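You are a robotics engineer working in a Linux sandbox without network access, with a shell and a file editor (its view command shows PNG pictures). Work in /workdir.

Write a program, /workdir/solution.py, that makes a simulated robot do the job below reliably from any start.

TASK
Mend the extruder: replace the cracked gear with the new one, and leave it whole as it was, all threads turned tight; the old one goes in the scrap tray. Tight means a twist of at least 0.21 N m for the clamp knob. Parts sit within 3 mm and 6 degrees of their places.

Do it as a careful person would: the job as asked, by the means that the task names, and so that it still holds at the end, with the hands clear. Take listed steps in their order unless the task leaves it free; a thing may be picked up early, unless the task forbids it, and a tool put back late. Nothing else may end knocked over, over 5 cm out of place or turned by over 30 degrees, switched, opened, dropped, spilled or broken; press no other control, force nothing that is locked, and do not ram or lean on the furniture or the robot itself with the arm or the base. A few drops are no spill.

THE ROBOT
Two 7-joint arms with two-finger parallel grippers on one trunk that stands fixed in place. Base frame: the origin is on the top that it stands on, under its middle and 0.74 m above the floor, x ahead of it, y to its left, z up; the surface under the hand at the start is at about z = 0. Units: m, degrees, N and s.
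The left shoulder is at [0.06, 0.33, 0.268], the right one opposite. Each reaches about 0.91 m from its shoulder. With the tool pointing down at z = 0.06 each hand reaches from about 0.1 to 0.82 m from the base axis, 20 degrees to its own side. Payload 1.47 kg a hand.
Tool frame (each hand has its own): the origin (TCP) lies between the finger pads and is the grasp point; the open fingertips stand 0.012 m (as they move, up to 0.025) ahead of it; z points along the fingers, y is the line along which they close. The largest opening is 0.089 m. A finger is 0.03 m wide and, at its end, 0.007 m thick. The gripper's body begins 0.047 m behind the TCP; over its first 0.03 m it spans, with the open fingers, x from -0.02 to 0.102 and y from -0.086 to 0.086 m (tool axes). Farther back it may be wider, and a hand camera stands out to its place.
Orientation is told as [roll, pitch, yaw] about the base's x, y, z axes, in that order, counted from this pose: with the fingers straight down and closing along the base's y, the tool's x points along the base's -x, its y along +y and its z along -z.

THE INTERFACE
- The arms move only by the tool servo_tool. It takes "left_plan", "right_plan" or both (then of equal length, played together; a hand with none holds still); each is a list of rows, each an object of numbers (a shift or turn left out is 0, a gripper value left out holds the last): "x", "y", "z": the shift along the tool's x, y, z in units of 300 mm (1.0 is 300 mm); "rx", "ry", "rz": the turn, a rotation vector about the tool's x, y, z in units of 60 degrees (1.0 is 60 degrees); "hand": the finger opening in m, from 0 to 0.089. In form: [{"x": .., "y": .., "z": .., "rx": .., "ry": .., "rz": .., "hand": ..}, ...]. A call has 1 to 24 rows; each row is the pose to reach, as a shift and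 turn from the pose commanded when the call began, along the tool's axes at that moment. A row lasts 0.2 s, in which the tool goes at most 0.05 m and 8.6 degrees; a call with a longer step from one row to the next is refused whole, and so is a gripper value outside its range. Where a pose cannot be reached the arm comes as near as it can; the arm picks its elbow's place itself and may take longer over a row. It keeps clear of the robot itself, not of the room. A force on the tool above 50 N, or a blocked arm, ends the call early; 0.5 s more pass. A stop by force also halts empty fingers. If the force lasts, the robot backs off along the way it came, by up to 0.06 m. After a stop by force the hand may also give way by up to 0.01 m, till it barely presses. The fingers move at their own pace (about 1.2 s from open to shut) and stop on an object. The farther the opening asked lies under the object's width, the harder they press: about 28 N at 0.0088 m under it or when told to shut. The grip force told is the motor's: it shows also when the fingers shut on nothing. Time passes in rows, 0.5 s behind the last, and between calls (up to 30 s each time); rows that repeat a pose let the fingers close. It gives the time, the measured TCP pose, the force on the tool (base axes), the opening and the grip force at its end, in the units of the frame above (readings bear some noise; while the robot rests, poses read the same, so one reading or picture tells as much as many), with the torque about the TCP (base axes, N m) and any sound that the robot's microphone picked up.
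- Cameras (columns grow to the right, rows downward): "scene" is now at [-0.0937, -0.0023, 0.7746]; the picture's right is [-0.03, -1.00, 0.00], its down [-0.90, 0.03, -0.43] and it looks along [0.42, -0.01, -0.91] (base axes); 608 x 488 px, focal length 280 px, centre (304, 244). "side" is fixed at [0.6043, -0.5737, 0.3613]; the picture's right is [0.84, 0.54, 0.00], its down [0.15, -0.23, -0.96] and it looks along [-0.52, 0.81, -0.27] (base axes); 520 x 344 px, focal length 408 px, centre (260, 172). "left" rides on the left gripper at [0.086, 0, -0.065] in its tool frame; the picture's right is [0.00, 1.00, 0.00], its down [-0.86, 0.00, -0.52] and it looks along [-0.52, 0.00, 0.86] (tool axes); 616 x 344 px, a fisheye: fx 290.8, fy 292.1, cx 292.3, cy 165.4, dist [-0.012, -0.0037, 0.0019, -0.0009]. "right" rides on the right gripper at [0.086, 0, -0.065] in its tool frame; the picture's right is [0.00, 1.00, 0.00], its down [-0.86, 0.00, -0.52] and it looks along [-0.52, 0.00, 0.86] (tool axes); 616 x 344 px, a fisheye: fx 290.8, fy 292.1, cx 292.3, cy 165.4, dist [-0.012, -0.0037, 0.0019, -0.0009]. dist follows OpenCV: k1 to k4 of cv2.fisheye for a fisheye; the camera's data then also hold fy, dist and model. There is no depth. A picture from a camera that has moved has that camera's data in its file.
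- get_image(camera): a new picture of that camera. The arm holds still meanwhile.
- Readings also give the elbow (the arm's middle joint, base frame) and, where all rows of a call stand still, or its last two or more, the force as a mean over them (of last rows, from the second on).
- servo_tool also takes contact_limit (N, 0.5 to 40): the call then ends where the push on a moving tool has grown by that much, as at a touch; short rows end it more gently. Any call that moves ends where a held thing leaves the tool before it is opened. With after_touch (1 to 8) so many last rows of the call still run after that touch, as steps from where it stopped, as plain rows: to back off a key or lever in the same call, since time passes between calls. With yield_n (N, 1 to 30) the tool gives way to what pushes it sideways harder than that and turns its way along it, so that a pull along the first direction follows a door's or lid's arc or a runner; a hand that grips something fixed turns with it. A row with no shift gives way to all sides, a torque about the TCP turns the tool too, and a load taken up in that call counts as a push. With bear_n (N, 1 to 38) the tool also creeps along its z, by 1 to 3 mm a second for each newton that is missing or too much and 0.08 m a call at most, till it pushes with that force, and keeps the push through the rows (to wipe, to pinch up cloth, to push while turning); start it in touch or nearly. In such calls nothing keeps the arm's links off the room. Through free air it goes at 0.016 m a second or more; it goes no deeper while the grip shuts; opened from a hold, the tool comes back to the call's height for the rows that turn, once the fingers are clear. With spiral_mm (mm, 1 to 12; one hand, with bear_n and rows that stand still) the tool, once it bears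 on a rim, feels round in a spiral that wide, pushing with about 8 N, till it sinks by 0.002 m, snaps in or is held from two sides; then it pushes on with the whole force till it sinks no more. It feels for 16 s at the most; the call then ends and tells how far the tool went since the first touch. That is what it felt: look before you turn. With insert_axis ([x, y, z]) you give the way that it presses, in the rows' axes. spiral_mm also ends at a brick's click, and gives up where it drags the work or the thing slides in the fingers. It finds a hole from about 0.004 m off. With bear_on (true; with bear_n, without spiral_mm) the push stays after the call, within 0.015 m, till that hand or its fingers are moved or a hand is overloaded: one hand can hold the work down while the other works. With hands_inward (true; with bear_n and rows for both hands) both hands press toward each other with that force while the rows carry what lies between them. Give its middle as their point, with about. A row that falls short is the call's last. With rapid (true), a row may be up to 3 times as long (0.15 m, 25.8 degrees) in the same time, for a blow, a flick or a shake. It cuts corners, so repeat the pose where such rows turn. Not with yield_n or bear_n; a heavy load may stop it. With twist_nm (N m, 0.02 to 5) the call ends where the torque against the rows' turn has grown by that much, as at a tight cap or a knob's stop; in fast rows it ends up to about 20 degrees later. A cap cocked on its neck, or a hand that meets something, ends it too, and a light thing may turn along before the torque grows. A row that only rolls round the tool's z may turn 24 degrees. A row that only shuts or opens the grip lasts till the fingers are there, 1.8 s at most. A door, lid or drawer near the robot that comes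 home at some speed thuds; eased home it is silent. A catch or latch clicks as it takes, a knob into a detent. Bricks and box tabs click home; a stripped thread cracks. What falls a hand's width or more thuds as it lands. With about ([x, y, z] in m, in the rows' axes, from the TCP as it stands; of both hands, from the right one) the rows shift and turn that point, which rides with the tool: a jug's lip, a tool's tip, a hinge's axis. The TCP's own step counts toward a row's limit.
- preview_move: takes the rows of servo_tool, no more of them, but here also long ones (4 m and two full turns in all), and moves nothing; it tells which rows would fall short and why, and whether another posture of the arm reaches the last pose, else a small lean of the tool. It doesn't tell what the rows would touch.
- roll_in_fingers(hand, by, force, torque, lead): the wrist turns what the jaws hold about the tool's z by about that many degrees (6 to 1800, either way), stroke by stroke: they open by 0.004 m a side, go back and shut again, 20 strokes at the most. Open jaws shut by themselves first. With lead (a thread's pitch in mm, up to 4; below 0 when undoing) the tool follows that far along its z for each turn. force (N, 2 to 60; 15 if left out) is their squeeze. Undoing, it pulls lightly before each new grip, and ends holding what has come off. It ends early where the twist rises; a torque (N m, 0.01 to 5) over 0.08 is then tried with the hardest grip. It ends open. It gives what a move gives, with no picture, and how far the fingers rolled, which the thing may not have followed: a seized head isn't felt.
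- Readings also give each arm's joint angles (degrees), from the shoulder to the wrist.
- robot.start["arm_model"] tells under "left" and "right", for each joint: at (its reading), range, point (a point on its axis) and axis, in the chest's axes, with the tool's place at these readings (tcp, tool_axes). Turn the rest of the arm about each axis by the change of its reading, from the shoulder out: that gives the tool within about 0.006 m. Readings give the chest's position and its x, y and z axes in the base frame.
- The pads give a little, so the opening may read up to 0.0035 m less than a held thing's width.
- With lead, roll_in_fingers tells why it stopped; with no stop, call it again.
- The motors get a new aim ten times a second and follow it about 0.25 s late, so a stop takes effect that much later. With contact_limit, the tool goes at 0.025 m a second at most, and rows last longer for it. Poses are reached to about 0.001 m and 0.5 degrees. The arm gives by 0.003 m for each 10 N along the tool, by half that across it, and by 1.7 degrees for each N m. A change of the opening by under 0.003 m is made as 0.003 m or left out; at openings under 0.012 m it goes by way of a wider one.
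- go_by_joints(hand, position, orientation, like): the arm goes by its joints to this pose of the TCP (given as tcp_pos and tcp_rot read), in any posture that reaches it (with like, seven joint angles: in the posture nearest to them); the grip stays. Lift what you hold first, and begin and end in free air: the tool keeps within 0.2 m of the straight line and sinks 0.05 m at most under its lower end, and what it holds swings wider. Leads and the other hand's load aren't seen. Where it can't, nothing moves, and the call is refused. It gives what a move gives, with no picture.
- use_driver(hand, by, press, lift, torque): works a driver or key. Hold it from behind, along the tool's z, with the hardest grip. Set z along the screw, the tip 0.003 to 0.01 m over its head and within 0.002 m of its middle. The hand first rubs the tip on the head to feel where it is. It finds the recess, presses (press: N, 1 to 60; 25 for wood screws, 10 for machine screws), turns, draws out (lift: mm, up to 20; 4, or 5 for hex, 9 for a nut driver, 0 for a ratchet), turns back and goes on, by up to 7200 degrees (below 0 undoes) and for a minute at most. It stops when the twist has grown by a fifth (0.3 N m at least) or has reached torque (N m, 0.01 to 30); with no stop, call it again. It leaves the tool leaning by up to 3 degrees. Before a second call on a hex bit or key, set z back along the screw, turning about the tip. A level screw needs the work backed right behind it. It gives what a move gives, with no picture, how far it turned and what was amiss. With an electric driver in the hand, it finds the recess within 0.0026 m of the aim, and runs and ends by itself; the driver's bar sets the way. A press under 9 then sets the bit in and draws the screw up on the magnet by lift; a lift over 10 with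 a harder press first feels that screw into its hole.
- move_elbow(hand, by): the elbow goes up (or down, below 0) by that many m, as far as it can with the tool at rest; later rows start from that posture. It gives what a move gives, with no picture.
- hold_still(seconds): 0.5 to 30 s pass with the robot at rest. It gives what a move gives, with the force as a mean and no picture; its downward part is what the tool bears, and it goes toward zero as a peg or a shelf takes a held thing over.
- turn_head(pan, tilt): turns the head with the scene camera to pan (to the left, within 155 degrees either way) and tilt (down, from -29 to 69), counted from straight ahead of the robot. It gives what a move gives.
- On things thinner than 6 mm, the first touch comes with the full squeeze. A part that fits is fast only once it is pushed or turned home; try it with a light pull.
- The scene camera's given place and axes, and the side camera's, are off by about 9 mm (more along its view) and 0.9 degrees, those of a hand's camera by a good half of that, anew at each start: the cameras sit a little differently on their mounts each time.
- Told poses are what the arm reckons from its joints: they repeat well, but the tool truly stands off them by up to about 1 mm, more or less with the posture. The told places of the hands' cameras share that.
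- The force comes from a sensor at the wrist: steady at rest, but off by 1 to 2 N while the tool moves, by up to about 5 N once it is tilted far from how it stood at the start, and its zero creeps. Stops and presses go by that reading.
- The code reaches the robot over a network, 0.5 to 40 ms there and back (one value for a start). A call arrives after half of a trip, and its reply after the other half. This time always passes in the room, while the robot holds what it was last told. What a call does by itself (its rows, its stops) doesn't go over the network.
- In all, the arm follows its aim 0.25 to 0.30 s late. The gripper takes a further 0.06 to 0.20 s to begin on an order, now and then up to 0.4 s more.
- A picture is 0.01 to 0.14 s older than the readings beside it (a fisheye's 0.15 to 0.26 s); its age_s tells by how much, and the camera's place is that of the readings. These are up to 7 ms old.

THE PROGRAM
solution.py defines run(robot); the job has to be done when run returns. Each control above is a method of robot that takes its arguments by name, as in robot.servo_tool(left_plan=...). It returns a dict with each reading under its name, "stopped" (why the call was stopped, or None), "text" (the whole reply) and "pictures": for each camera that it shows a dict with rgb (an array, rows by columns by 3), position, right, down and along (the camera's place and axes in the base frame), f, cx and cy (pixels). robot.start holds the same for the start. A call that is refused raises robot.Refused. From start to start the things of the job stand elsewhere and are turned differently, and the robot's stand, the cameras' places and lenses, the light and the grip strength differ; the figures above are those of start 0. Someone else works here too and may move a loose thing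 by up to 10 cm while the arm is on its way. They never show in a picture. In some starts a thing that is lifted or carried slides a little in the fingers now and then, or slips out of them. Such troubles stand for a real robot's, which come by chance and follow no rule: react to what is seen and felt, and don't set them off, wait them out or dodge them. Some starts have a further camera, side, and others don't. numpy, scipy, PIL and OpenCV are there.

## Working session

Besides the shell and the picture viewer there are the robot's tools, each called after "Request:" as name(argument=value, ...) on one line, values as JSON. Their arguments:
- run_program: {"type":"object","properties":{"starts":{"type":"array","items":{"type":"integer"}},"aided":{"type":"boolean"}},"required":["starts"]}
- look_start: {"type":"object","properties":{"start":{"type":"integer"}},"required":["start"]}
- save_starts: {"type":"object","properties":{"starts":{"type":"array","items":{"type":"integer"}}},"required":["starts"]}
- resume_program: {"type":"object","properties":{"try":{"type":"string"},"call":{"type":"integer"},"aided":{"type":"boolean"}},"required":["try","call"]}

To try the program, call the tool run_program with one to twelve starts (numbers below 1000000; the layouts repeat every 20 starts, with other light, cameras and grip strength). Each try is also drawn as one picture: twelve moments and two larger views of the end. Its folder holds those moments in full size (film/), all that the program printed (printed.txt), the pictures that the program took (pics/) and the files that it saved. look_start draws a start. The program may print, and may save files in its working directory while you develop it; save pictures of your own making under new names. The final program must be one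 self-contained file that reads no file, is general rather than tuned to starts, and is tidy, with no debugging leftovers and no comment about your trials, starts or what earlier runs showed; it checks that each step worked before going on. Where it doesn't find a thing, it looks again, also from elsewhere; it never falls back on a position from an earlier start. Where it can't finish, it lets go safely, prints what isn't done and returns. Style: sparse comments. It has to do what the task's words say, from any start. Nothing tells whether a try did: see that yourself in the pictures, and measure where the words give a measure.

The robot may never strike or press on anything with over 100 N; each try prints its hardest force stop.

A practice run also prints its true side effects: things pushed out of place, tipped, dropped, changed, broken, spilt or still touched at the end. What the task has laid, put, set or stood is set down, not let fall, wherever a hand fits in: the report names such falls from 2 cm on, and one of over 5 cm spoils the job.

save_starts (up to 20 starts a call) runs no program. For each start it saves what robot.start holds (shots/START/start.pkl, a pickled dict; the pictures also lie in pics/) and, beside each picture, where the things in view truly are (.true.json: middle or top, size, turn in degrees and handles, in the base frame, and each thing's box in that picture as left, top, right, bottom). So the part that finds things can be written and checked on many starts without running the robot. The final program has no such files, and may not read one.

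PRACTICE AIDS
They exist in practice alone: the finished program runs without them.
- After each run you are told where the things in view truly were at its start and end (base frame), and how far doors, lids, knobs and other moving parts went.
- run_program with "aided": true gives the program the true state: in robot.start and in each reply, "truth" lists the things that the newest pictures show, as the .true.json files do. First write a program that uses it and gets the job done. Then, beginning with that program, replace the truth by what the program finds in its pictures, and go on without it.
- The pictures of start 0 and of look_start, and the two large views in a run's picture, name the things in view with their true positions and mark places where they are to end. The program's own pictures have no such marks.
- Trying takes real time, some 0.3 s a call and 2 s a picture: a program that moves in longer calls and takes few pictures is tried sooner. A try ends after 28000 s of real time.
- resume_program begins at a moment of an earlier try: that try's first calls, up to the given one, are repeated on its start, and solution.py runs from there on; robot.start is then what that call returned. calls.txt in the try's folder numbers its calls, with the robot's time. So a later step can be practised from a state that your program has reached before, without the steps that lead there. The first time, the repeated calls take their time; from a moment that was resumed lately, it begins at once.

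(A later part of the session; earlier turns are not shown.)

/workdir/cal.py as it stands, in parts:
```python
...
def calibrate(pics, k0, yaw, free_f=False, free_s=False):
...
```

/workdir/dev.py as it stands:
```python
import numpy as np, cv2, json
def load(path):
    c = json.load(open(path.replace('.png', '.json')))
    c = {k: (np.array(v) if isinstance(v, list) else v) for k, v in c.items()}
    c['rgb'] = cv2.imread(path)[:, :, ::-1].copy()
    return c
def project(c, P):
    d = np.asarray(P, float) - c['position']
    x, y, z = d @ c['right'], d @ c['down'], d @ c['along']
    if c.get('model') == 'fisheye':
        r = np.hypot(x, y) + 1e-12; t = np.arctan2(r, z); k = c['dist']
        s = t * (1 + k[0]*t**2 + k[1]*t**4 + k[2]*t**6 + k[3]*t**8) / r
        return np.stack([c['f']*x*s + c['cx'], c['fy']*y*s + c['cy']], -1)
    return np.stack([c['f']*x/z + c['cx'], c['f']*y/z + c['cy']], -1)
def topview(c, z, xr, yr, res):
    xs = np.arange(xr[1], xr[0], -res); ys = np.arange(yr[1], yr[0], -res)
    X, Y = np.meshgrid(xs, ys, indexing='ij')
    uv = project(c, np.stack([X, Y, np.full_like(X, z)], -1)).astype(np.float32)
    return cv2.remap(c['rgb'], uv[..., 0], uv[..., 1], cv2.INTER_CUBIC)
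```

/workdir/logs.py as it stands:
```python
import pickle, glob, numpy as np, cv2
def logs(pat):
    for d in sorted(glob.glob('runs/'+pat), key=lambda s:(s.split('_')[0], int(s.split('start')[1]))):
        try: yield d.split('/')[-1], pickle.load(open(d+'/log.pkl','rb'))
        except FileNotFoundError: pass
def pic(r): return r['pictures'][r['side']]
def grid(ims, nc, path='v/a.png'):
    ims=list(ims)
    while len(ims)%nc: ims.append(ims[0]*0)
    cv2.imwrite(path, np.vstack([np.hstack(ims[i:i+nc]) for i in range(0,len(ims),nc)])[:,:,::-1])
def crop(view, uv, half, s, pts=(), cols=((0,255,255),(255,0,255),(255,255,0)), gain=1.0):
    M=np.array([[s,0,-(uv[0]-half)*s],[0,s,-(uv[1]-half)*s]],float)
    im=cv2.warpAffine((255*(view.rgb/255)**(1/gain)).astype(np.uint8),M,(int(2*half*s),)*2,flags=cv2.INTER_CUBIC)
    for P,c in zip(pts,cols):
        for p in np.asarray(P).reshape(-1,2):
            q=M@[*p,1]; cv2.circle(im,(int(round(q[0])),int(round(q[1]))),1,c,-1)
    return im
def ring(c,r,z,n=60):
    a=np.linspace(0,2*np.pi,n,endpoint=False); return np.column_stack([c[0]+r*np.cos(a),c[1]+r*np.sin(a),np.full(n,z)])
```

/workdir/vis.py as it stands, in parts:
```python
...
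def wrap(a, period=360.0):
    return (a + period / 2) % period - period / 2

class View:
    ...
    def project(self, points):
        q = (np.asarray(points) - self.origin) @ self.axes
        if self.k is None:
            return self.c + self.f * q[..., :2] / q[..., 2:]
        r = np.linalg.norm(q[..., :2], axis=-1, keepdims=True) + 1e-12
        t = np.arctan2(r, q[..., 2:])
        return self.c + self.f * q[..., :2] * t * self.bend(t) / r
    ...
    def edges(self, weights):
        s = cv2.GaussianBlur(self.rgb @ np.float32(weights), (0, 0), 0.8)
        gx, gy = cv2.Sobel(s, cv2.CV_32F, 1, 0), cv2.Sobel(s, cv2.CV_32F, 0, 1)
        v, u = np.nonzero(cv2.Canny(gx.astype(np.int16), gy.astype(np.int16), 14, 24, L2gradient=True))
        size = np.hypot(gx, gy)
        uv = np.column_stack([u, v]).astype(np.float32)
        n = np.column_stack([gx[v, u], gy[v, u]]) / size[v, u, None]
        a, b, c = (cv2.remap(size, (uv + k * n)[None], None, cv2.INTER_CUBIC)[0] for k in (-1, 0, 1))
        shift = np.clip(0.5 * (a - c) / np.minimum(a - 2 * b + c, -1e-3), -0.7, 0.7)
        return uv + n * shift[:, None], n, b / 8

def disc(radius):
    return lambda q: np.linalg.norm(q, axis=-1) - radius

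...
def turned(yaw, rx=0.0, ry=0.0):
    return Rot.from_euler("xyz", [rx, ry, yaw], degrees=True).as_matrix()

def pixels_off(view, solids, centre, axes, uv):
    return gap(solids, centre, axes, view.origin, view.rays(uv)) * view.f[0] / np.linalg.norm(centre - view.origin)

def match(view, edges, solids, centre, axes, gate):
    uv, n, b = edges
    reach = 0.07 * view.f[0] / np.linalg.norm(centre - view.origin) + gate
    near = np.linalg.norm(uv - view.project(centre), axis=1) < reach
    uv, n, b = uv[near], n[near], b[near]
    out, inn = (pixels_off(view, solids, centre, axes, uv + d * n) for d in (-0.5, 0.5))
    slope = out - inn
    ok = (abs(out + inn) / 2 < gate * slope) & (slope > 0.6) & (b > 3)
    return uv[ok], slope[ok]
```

View /workdir/v/a.png

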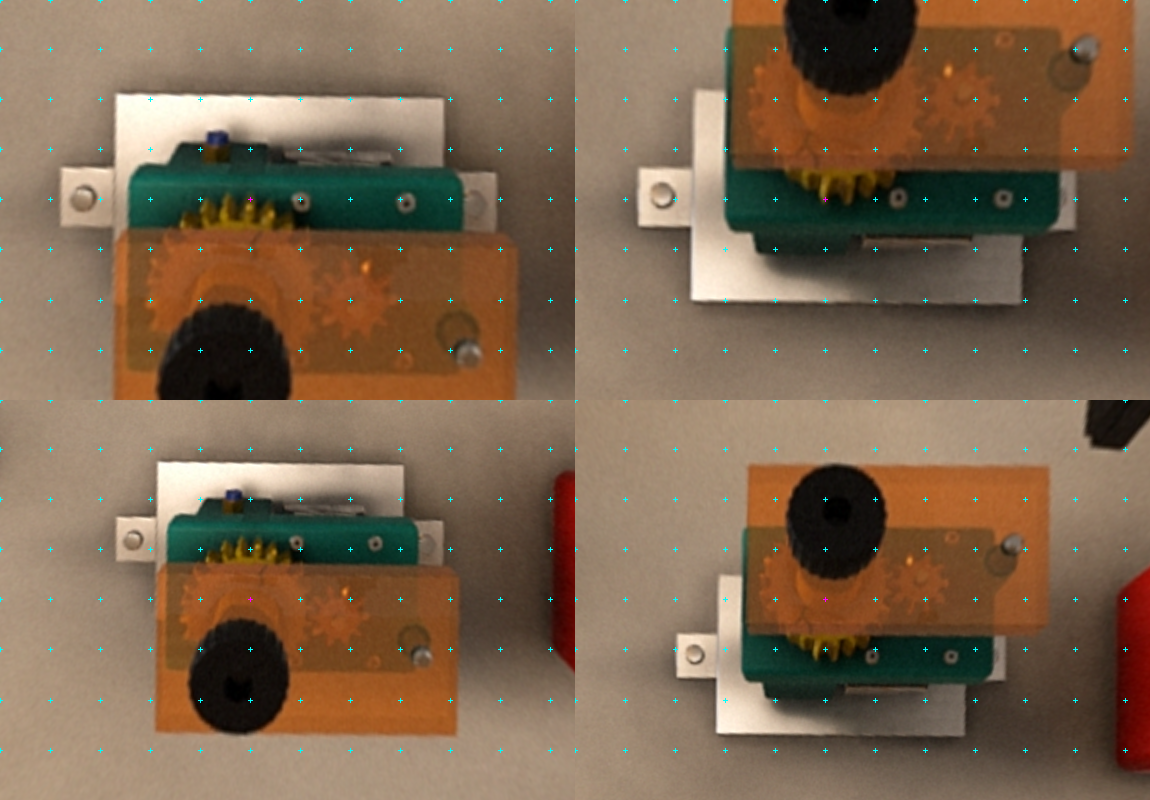

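```bash
cd /workdir && cat > col.py <<'E'
from vis import *
from logs import *
from dev import load
import glob
def classes(v):
    s=cv2.GaussianBlur(v.rgb,(0,0),0.8)
    lit=s[s.min(2)>50]
    white=np.median(lit/lit[:,1:2],0)
    r,g,b=np.moveaxis(s/white+4,-1,0)
    top=np.maximum(np.maximum(r,g),b)
    around=cv2.morphologyEx(top,cv2.MORPH_CLOSE,np.ones((91,91) if v.k is not None else (21,21),np.uint8))
    return dict(green=(g>1.6*r)&(g>1.45*b), teal=(g>1.6*r)&(g<=1.45*b)&(g>.8*b), red=(r>2.5*g), yellow=(g>2.4*b)&(r<1.35*g)&(r>.85*g),
      amber=(r>1.12*g)&(r<2*g)&(g>1.2*b)&(r>1.5*b)&(g<2.4*b), black=(top<.5*around)&(top<1.4*np.minimum(np.minimum(r,g),b)))
C=dict(green=(0,255,0),teal=(0,200,255),red=(255,0,0),yellow=(255,255,0),amber=(255,128,0),black=(0,0,255))
def paint(v):
    im=(v.rgb*.6).astype(np.uint8)
    for k,m in classes(v).items(): im[m]=C[k]
    return im
if __name__=='__main__':
    ims=[]
    for n,L in logs('016_*'):
        s=int(n.split('start')[1])
        if s in (1,3,5,7,8,12): ims+= [paint(View(pic(L[i])))[:,60:560] for i in ((0,8,10) if s%2 else (5,6,11))]
    ims=[cv2.resize(i,None,fx=.75,fy=.75,interpolation=cv2.INTER_AREA) for i in ims]
    for f in ('109','118'): ims.append(cv2.resize(paint(View(load(f'runs/012_start0/pics/{f}_left.png')))[:,60:560],None,fx=.75,fy=.75,interpolation=cv2.INTER_AREA))
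    grid(ims,4)
E
python col.py
```

```text
(no output)
```

View /workdir/v/a.png

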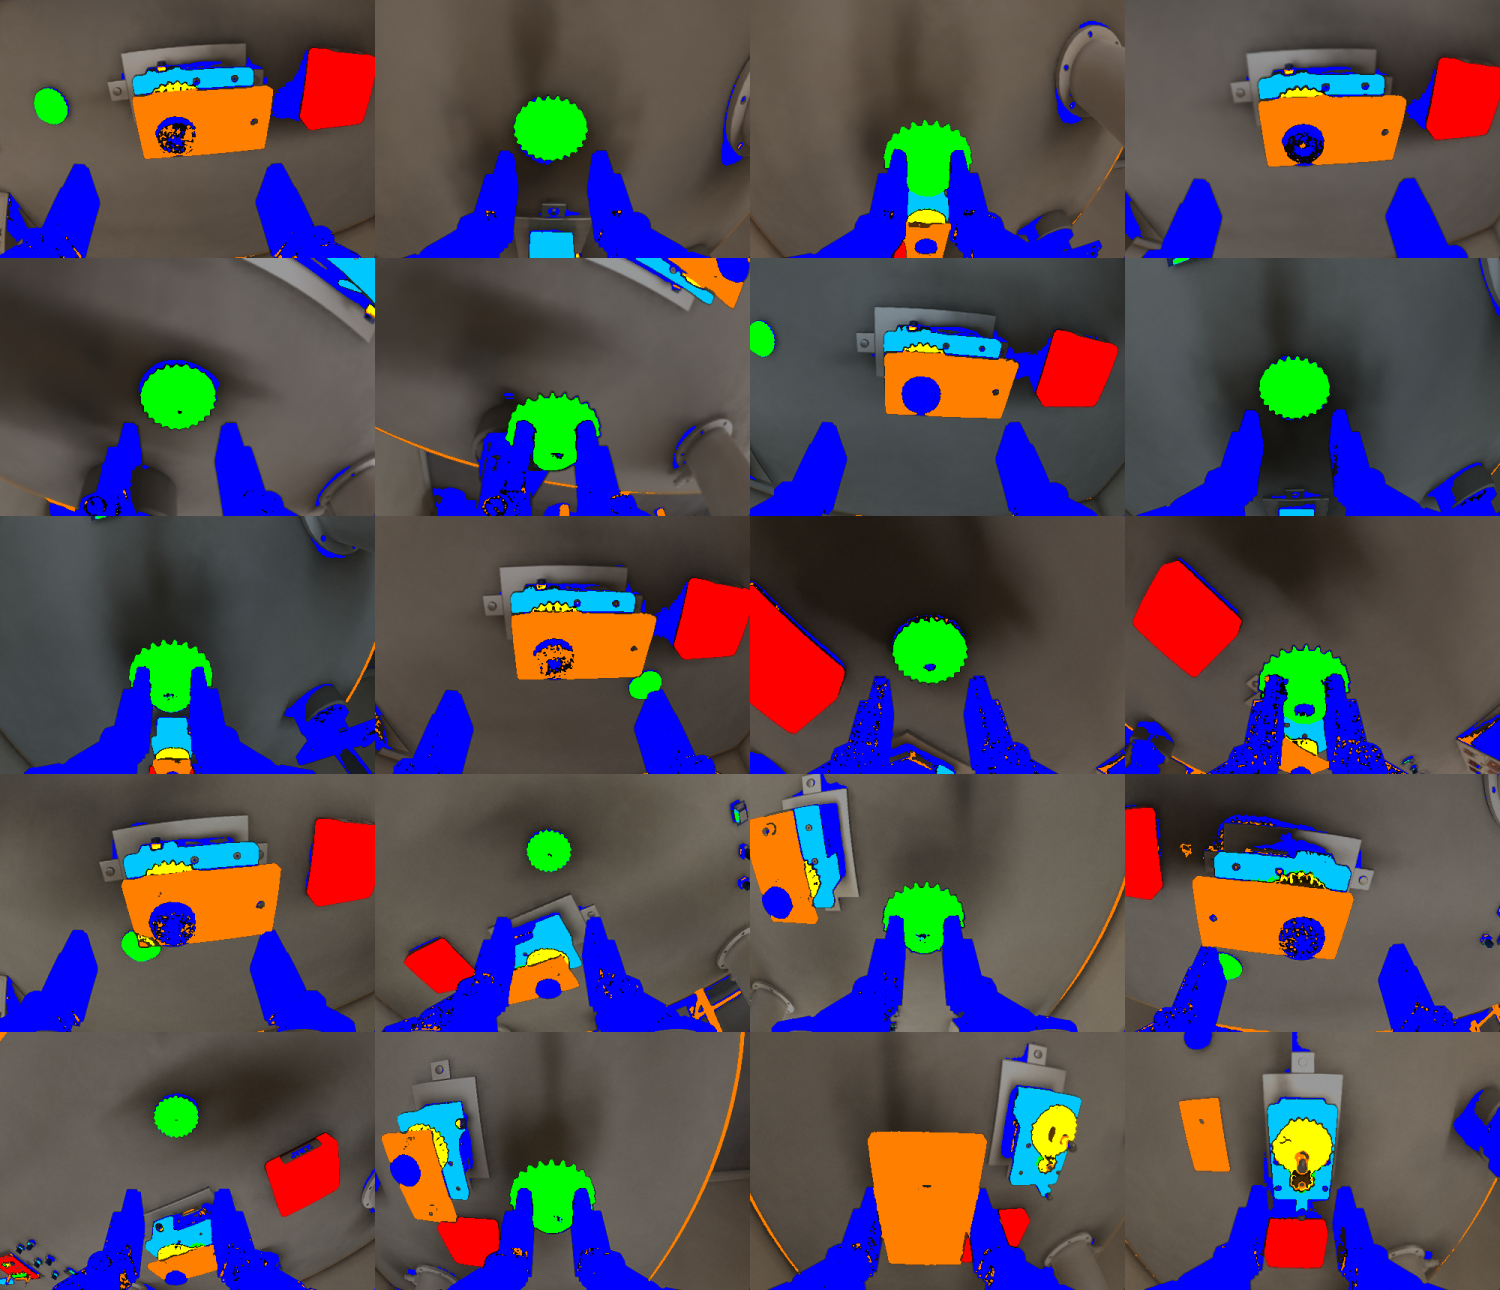

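```bash
cd /workdir && sed -n '/^def run/,$p' runs/014_start0/solution.py; cut -c1-260 runs/014_start0/printed.txt | sed 's/ J \[.*E \[[^]]*\]//' | head -40; sed -n '/^def run/,$p' runs/013_start0/solution.py; cut -c1-330 runs/013_start0/printed.txt | sed 's/ J \[.*E \[[^]]*\]//' | tail -14
```

```text
def run(robot):
    link = Link(robot)
    k = np.array([0.27, 0.018, 0.099])
    a, b = Arm(link, "left"), Arm(link, "right")
    z = a.p[2]
    a.grip(0.04); a.move([k[0], k[1], z], a.mid_yaw(k), turn=20)
    for tq in (0.15, 0.25, 0.35, 0.5, 0.7, 1.0, 1.5):
        link("roll_in_fingers", hand="left", by=90, force=30, lead=1.25, torque=tq); print(tq, end=" "); brief(a.r); a.show(); a.sync(); truth(link, "knob")
0.15     ['clock: 328.1', 'fingers rolled: 7.0', 'strokes: 2', 'stopped: the twist at the wrist rose to the torque asked for']
 t 328.1 pos [0.2702, 0.0182, 0.1189] rot [0.1, 0.2, 114.5] F [0.4, 0.0, 0.1] T [0.0, 0.05, 0.01] open 0.0449 0.1 the twist at the wrist rose to the torque asked for
   TRUE clamp knob [0.27, 0.018, 0.099] 150.0 0 [0.092, 0.106]
0.25     ['clock: 340.6', 'fingers rolled: 0.0', 'strokes: 2', 'stopped: the twist at the wrist rose to the torque asked for']
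 t 340.6 pos [0.2701, 0.0178, 0.1188] rot [0.0, 0.3, 109.1] F [0.3, 0.0, 0.1] T [0.01, 0.03, 0.01] open 0.0449 0.0 the twist at the wrist rose to the torque asked for
   TRUE clamp knob [0.27, 0.018, 0.099] 147.0 0 [0.092, 0.106]
0.35     ['clock: 353.5', 'fingers rolled: 1.0', 'strokes: 2', 'stopped: the twist at the wrist rose to the torque asked for']
 t 353.5 pos [0.2702, 0.0177, 0.1186] rot [0.0, 0.3, 107.7] F [0.3, 0.0, 0.0] T [0.0, 0.04, 0.01] open 0.0449 0.0 the twist at the wrist rose to the torque asked for
   TRUE clamp knob [0.27, 0.018, 0.099] 146.0 0 [0.092, 0.106]
0.5     ['clock: 362.6', 'fingers rolled: 90.0', 'strokes: 2']
 t 362.6 pos [0.2712, 0.0185, 0.1183] rot [-0.2, 0.1, 17.6] F [0.3, -0.1, 0.0] T [0.01, 0.03, 0.0] open 0.0449 0.1 
   TRUE clamp knob [0.27, 0.018, 0.099] 144.0 0 [0.092, 0.106]
0.7     ['clock: 378.7', 'fingers rolled: 90.0', 'strokes: 2']
 t 378.7 pos [0.27, 0.0178, 0.1177] rot [0.0, 0.0, -11.8] F [0.4, 0.0, -0.3] T [-0.01, 0.05, 0.01] open 0.0445 0.1 
   TRUE clamp knob [0.27, 0.018, 0.099] 143.0 0 [0.092, 0.106]
1.0     ['clock: 400.4', 'fingers rolled: 90.0', 'strokes: 2']
 t 400.4 pos [0.27, 0.0183, 0.1172] rot [-0.1, 0.2, 18.4] F [0.6, -0.2, -0.1] T [0.03, 0.09, 0.0] open 0.0445 0.1 
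   TRUE clamp knob [0.27, 0.018, 0.099] 142.0 0 [0.092, 0.106]
1.5     ['clock: 415.1', 'fingers rolled: 90.0', 'strokes: 2']
 t 415.1 pos [0.2699, 0.018, 0.1168] rot [0.0, 0.2, -10.8] F [0.2, -0.2, -0.1] T [0.04, 0.01, -0.01] open 0.0445 0.2 
   TRUE clamp knob [0.27, 0.018, 0.099] 134.0 0 [0.092, 0.106]
def run(robot):
    link = Link(robot)
    k = np.array([0.27, 0.018, 0.099])
    a, b = Arm(link, "left"), Arm(link, "right")
    mid = a.mid_yaw(k)
    z = a.p[2]
    a.move([k[0], k[1], z], mid - 120, turn=12, bear_n=5); a.show("first"); truth(link, "knob")
    z = a.p[2]
    free = a.move([k[0], k[1], z + 0.005], step=0.001, contact_limit=8); a.show("pulled"); truth(link, "knob")
    z = a.p[2]
    for i in range(12):
        a.grip(0.04)
        a.move([k[0], k[1], z], mid + 120, turn=20)
        a.grip(0.0)
        z -= 0.00125 * 240 / 360
        ok = a.move([k[0], k[1], z], mid - 120, turn=12, twist_nm=0.12); a.show("turned"); truth(link, "knob")
        if not ok: break
    for i in range(3):
        a.move(yaw=a.yaw - 20, turn=1, twist_nm=0.1 + 0.1 * i); a.show("tight"); brief(a.r); truth(link, "knob")
   TRUE clamp knob [0.27, 0.018, 0.101] -93.0 0 [0.094, 0.108]
turned t 301.6 pos [0.2704, 0.018, 0.12] rot [0.3, 0.0, 3.6] F [2.9, 2.4, 0.4] T [-0.06, 0.1, 0.04] open 0.0296 27.4 
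   TRUE clamp knob [0.27, 0.018, 0.1] 26.0 0 [0.093, 0.107]
turned t 311.9 pos [0.2698, 0.0182, 0.1193] rot [0.0, 0.2, 14.0] F [-0.4, 1.9, 2.3] T [0.1, 0.01, -0.11] open 0.0296 28.7 e grew by the amount asked; the commanded pose is now the measured one
   TRUE clamp knob [0.27, 0.018, 0.099] 157.0 0 [0.092, 0.106]
tight t 312.8 pos [0.2698, 0.0182, 0.1193] rot [0.0, 0.3, 13.5] F [1.6, -1.4, 0.0] T [-0.18, 0.08, -0.13] open 0.0296 27.9 e grew by the amount asked; the commanded pose is now the measured one
    ['clock: 312.8', 'stopped in row 3 (left hand): the torque grew by the amount asked; the commanded pose is now the measured one']
   TRUE clamp knob [0.27, 0.018, 0.099] 156.0 0 [0.092, 0.106]
tight t 313.9 pos [0.2698, 0.0182, 0.1193] rot [-0.1, 0.3, 13.1] F [-0.1, 1.9, 2.7] T [0.15, 0.09, -0.07] open 0.0296 28.3 e grew by the amount asked; the commanded pose is now the measured one
    ['clock: 313.9', 'stopped in row 3 (left hand): the torque grew by the amount asked; the commanded pose is now the measured one']
   TRUE clamp knob [0.27, 0.018, 0.099] 156.0 0 [0.092, 0.106]
tight t 316.6 pos [0.2699, 0.0183, 0.1192] rot [-0.2, 0.3, 8.5] F [1.4, -0.3, 0.0] T [-0.05, 0.04, -0.17] open 0.0296 27.9 e grew by the amount asked; the commanded pose is now the measured one
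    ['clock: 316.6', 'stopped in row 7 (left hand): the torque grew by the amount asked; the commanded pose is now the measured one']
   TRUE clamp knob [0.27, 0.018, 0.099] 152.0 0 [0.092, 0.106]
```

```bash
cd /workdir && python - <<'E'
from vis import *
from logs import *
from dev import load
import glob
print(sorted(f.split('/')[-1] for f in glob.glob('runs/005_start0/pics/*right.png')))
ims=[]
for f,P in (('012_start0/pics/109_left',(.39,.038,.1)),('012_start0/pics/118_left',(.39,.038,0)),('012_start0/pics/165_left',(.39,.038,0)),('012_start0/pics/170_left',(.27,.038,.11)),('012_start0/pics/154_left',(.27,.018,.06)),('012_start0/pics/118_left',(.27,.018,.06))):
    v=View(load(f'runs/{f}.png')); 
    uv=v.project(P)
    if '109' in f: uv=np.array([295,220.])
    h=100 if ('109' in f or '165' in f or '170' in f) else 62.5
    ims.append(crop(v,uv,h,250/h))
grid(ims,3)
E
```

```text
['086_right.png', '088_right.png', '095_right.png', '097_right.png', '099_right.png', '104_right.png', '110_right.png', '113_right.png', '115_right.png', '117_right.png', '119_right.png', '121_right.png', '127_right.png', '133_right.png', '136_right.png']
```

View /workdir/v/a.png

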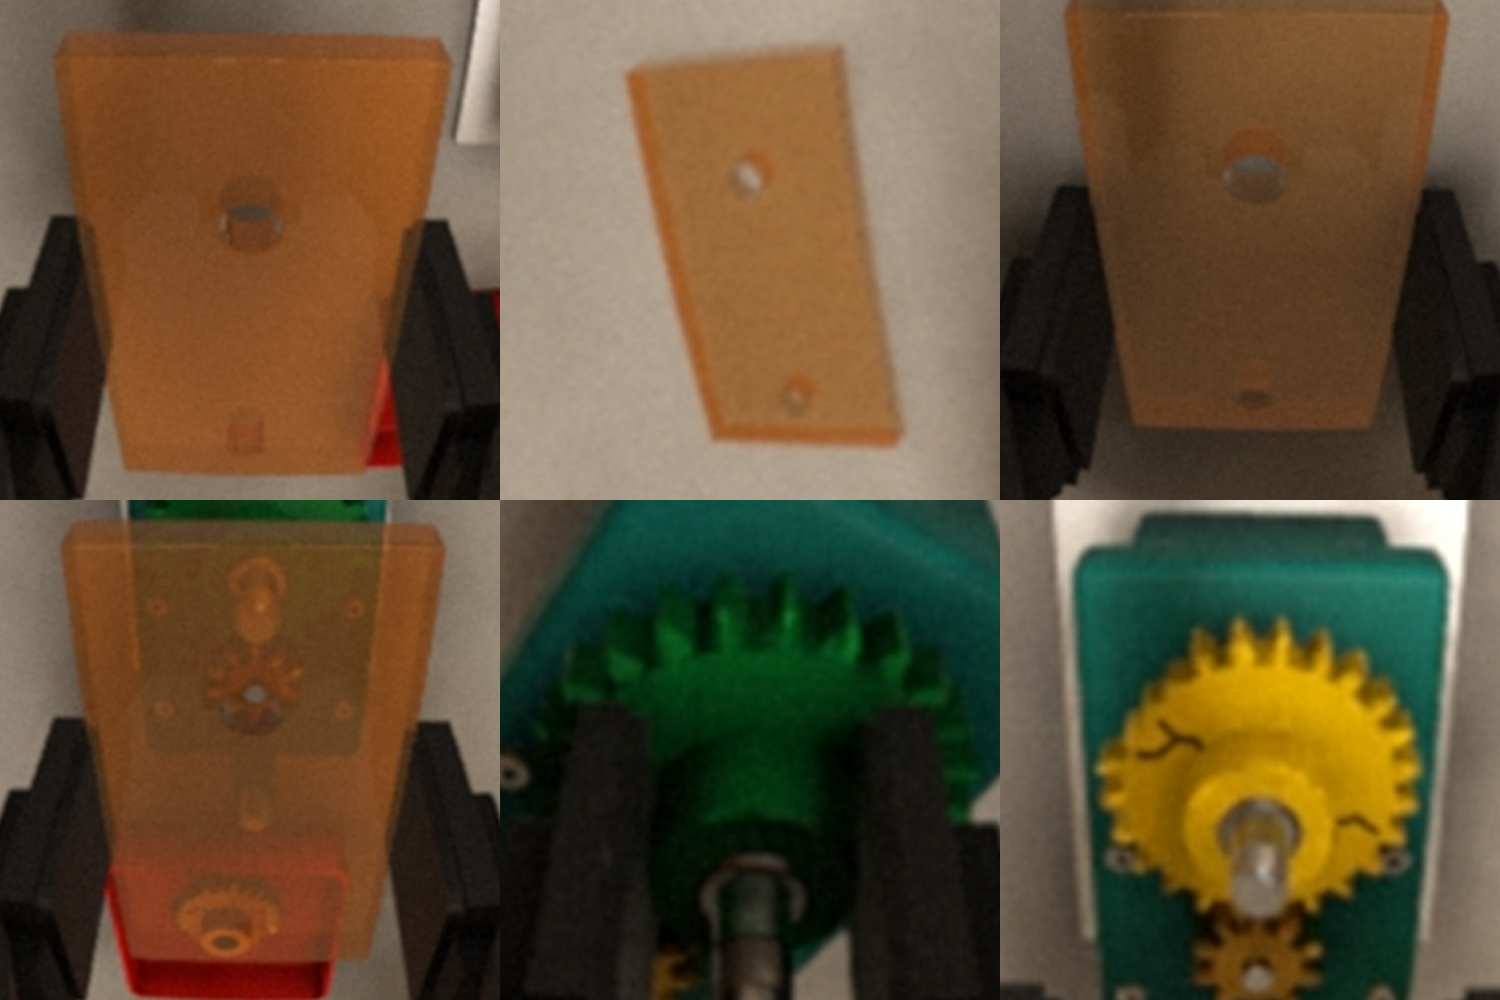

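```bash
cd /workdir && python - <<'E'
from cal import *
def toothed(tip,root,w,slope):
    def f(q):
        r=np.linalg.norm(q,axis=-1); a=wrap(np.arctan2(q[...,1],q[...,0]),np.pi/12)
        return np.minimum(r-root,np.maximum(r-tip,(abs(a)*r-w-slope*(tip-r))/np.hypot(1,slope)))
    return f
ims=[]
for n,L in logs('016_*'):
    o=[o for o in L[0]['truth'] if o['name']=='clamp knob'][0]; k=np.array(o['centre'])
    if n[9:] in ('1','11','12'): continue
    m,Sc,x,r,sel,views=calibrate([pic(r) for r in L[:6]],k,-o['yaw'],False,False)
    r=L[9]; g=[o for o in r['truth'] if o['name']=='new gear'][0]
    v=View(pic(r),m); e=v.edges([-.5,0,-.5])
    def S(x): return [(0,.010+x[3]*.001,toothed(.0255+x[4]*.001,.0215+x[5]*.001,.0007+x[6]*.001,.35+x[7]*.1)),(.01,.023,disc(.0113))],np.array([*g['centre'][:2],0])+[x[0]*.001,x[1]*.001,0],turned(g['yaw']+x[2])
    best=None
    for ph in (0,3.75,7.5,-3.75):
        x=np.zeros(8); x[2]=ph
        for gate in (3,2,1.2):
            uv,w=match(v,e,*S(x),gate)
            if len(uv)<5: break
            res=least_squares(lambda x: np.r_[pixels_off(v,*S(x),uv)/w,x[3:]*(10 if gate==3 else .5)],x,loss='soft_l1',f_scale=.5); x=res.x
        else:
            if best is None or len(uv)>best[0]: best=(len(uv),x,res.fun.std(),uv)
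    print(n,best[0],best[1].round(2),round(best[2],2))
    ims.append(crop(v,v.project(S(best[1])[1]),75,2.5,[best[3]],gain=2))
grid(ims[:8],4)
E
```

```text
016_start2 157 [-1.04 -0.6  -0.08  0.78  0.72 -0.38 -0.83 -0.35] 0.52
016_start3 105 [ 0.67  0.85  2.29  0.27  1.59  0.   -0.6  -2.67] 0.35
016_start4 158 [ 1.46  0.16  1.04  0.5   1.05 -0.22 -0.92 -0.15] 0.44
016_start5 262 [ 1.15  0.07  1.76 -0.77  0.51  0.35 -0.45  0.2 ] 0.44
016_start6 166 [ 0.11 -1.49 -0.72  0.91  0.31 -0.24 -0.55 -1.25] 0.55
016_start7 184 [ 0.85  0.95  0.31 -0.17  0.   -0.05 -0.22 -0.82] 0.37
016_start8 204 [-0.76  0.61 -2.53 -1.58  0.48 -0.    0.87 -0.66] 0.51
016_start9 204 [ 0.64  0.41 -1.43 -0.38  1.11  0.2  -0.79  0.09] 0.42
016_start10 163 [ 0.97 -0.17  0.26  0.27  1.1  -0.03 -0.82 -0.69] 0.47
```

View /workdir/v/a.png

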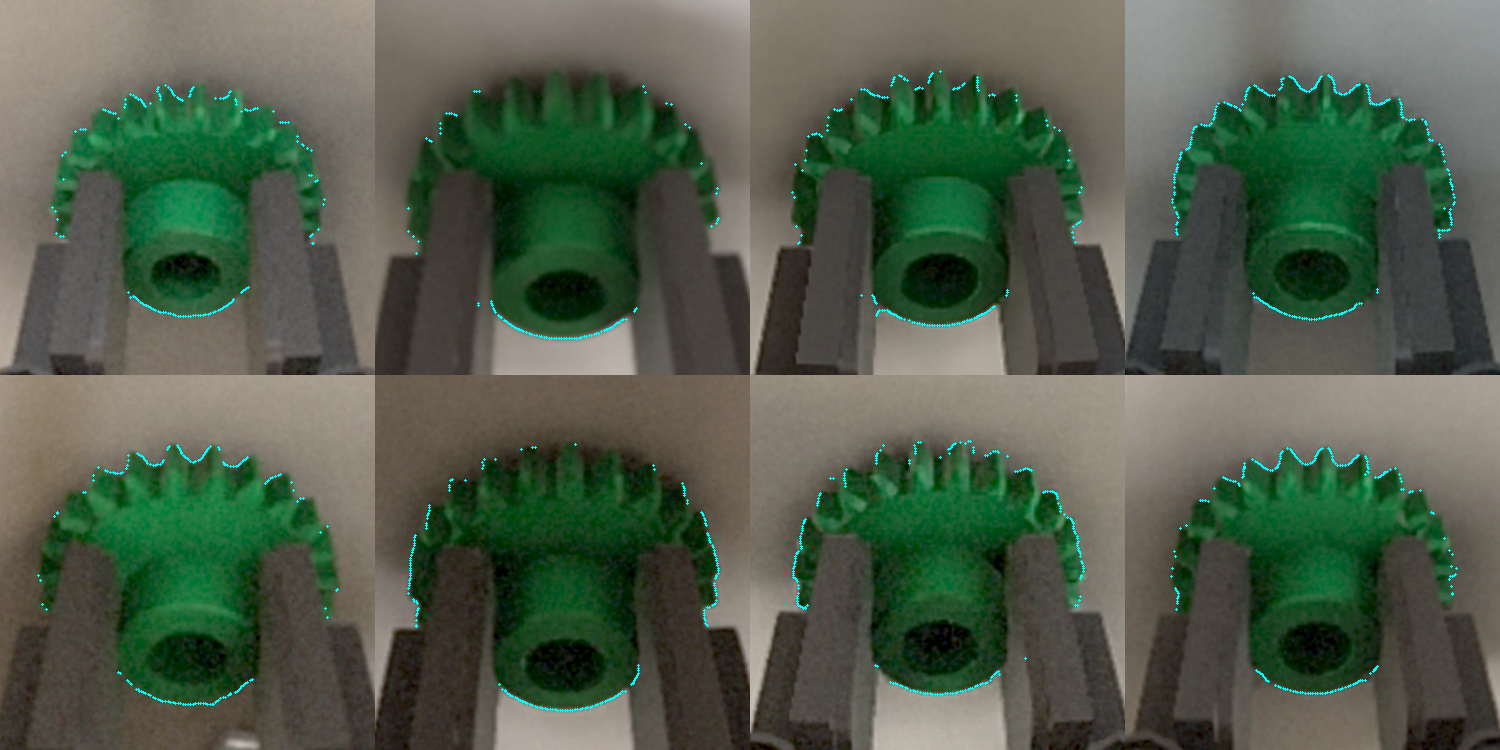

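```bash
cd /workdir && python - <<'E'
s=open('vis.py').read()
s=s.replace("s = cv2.GaussianBlur(self.rgb @ np.float32(weights), (0, 0), 0.8)","s = cv2.GaussianBlur(self.rgb @ np.float32(weights), (0, 0), 0.8) if len(weights)==3 else cv2.GaussianBlur(weights.astype(np.float32),(0,0),0.8)")
open('vis.py','w').write(s)
E
cat > gfit.py <<'E'
from cal import *
def toothed(tip,root,w,slope):
    def f(q):
        r=np.linalg.norm(q,axis=-1); a=wrap(np.arctan2(q[...,1],q[...,0]),np.pi/12)
        return np.minimum(r-root,np.maximum(r-tip,(abs(a)*r-w-slope*(tip-r))/np.hypot(1,slope)))
    return f
def green(v):
    s=cv2.GaussianBlur(v.rgb,(0,0),0.6); lit=s[s.min(2)>50]; white=np.median(lit/lit[:,1:2],0)
    r,g,b=np.moveaxis(np.log(s/white+4),-1,0)
    return 100*np.clip(np.minimum(g-r-.4,g-b-.35),-.25,.25)
ims=[]
for n,L in logs('016_*'):
    o=[o for o in L[0]['truth'] if o['name']=='clamp knob'][0]; k=np.array(o['centre'])
    if n[9:] in ('1','11','12'): continue
    m,Sc,x,r,sel,views=calibrate([pic(r) for r in L[:6]],k,-o['yaw'],False,False)
    r=L[9]; g=[o for o in r['truth'] if o['name']=='new gear'][0]
    v=View(pic(r),m); e=v.edges(green(v))
    def S(x): return [(0,.010+x[3]*.001,toothed(.026+x[4]*.001,.0215+x[5]*.001,.0005+x[6]*.001,.35+x[7]*.1)),(.01,.0235+x[8]*.001,disc(.0113))],np.array([*g['centre'][:2],0])+[x[0]*.001,x[1]*.001,0],turned(g['yaw']+x[2])
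    best=None
    for ph in (0,3.75,7.5,-3.75):
        x=np.zeros(9); x[2]=ph
        for gate in (4,2.5,1.5):
            uv,w=match(v,e,*S(x),gate)
            if len(uv)<5: break
            res=least_squares(lambda x: np.r_[pixels_off(v,*S(x),uv)/w,x[3:]*(10 if gate==4 else .5)],x,loss='soft_l1',f_scale=.5); x=res.x
        else:
            if best is None or len(uv)>best[0]: best=(len(uv),x,res.fun.std(),uv)
    print(n,best[0],best[1].round(2),round(best[2],2))
    ims.append(crop(v,v.project(S(best[1])[1]),75,2.5,[e[0],best[3]],cols=((255,0,255),(0,255,255)),gain=2))
grid(ims[:8],4)
E
python gfit.py
```

```text
016_start2 185 [-0.78  0.51 -0.28 -1.84  1.03  1.21 -0.59  0.76 -1.57] 0.38
016_start3 224 [-1.45  0.39 -0.53 -2.57  0.35  1.01 -0.66  2.33 -2.82] 0.52
016_start4 221 [ 0.83  1.47 -0.58 -2.66  0.83  1.12 -0.66  2.37 -2.28] 0.47
016_start5 210 [ 1.07  1.07  1.87 -1.97  0.97  1.11 -0.54  1.3  -1.56] 0.38
016_start6 201 [-0.06 -0.22 -1.18 -1.91  0.73  0.64 -0.53  0.37 -1.8 ] 0.38
016_start7 214 [ 0.02 -0.13  0.19 -2.08  0.32  0.93 -0.6   1.5  -2.14] 0.5
016_start8 180 [-1.03  0.43  0.02 -1.99  1.21  1.31 -0.55  0.6  -1.39] 0.5
016_start9 197 [ 0.2   1.2  -2.28 -2.3   1.02  0.78 -0.56  0.47 -2.08] 0.44
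016_start10 271 [-0.35  0.58 -0.19 -2.58  1.01  1.4  -0.61  1.86 -2.48] 0.51
```

View /workdir/v/a.png

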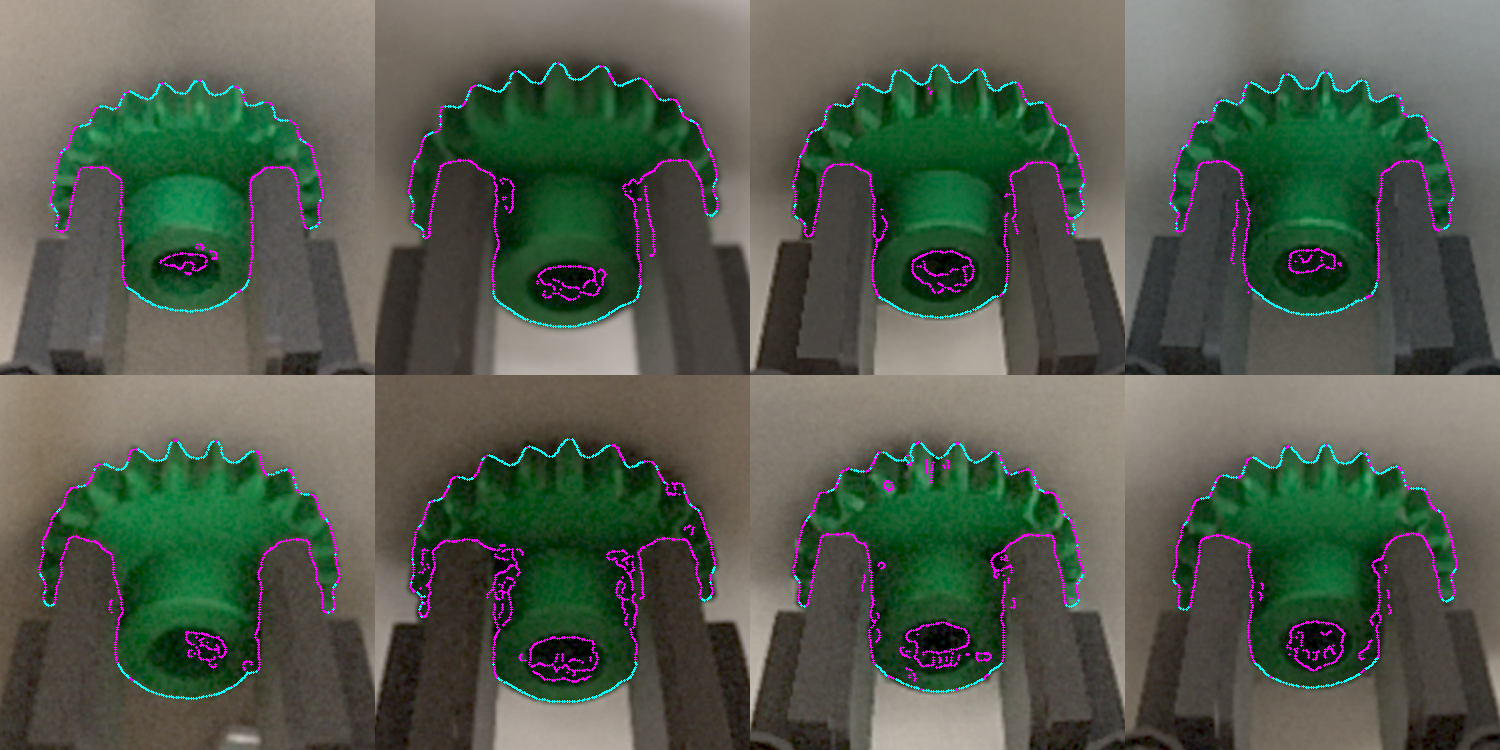

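```bash
cd /workdir && python - <<'E'
s=open('vis.py').read()
s=s.replace("for d in (-0.5, 0.5))\n    slope = out - inn","for d in (-1, 1))\n    slope = (out - inn) / 2").replace("(slope > 0.6) & (b > 3)","(slope > 0.4) & (b > 1.5)").replace("14, 24, L2","10, 20, L2")
open('vis.py','w').write(s)
s=open('gfit.py').read()
s=s.replace("e=v.edges(green(v))","e=v.edges([-.7,0,-.7])").replace("abs(a)*r-w","abs(a)*r-w")
open('gfit.py','w').write(s)
E
python gfit.py
```

```text
016_start2 177 [-0.9  -1.32  7.94  1.99  4.31 -2.55 -0.28 -3.54 -0.19] 0.57
016_start3 139 [ 1.57  1.26  1.79  1.52  3.12 -1.47 -0.35 -3.37  0.13] 0.53
016_start4 155 [ 1.73 -1.03 -4.7   2.37  3.25 -3.31 -0.18 -3.55  0.29] 0.66
016_start5 140 [ 0.61 -2.07  4.64  2.36  3.19 -1.77 -0.21 -3.58  1.06] 0.6
016_start6 252 [-0.12 -0.45 -0.53 -0.46  1.08  0.46 -0.78  0.63 -1.49] 0.6
016_start7 155 [ 1.36  1.46  3.97  3.12  5.09 -2.57 -0.18 -3.68  0.03] 0.55
016_start8 179 [ 0.8  -0.56 -0.38  2.24  3.5  -2.94 -0.31 -3.53  1.19] 0.5
016_start9 154 [ 1.91 -1.26 -1.27  2.67  2.87 -1.68 -0.34 -3.46  1.17] 0.47
016_start10 239 [ 1.82 -0.74  7.54  3.17  6.67 -3.62 -0.24 -3.53  0.25] 0.56
```

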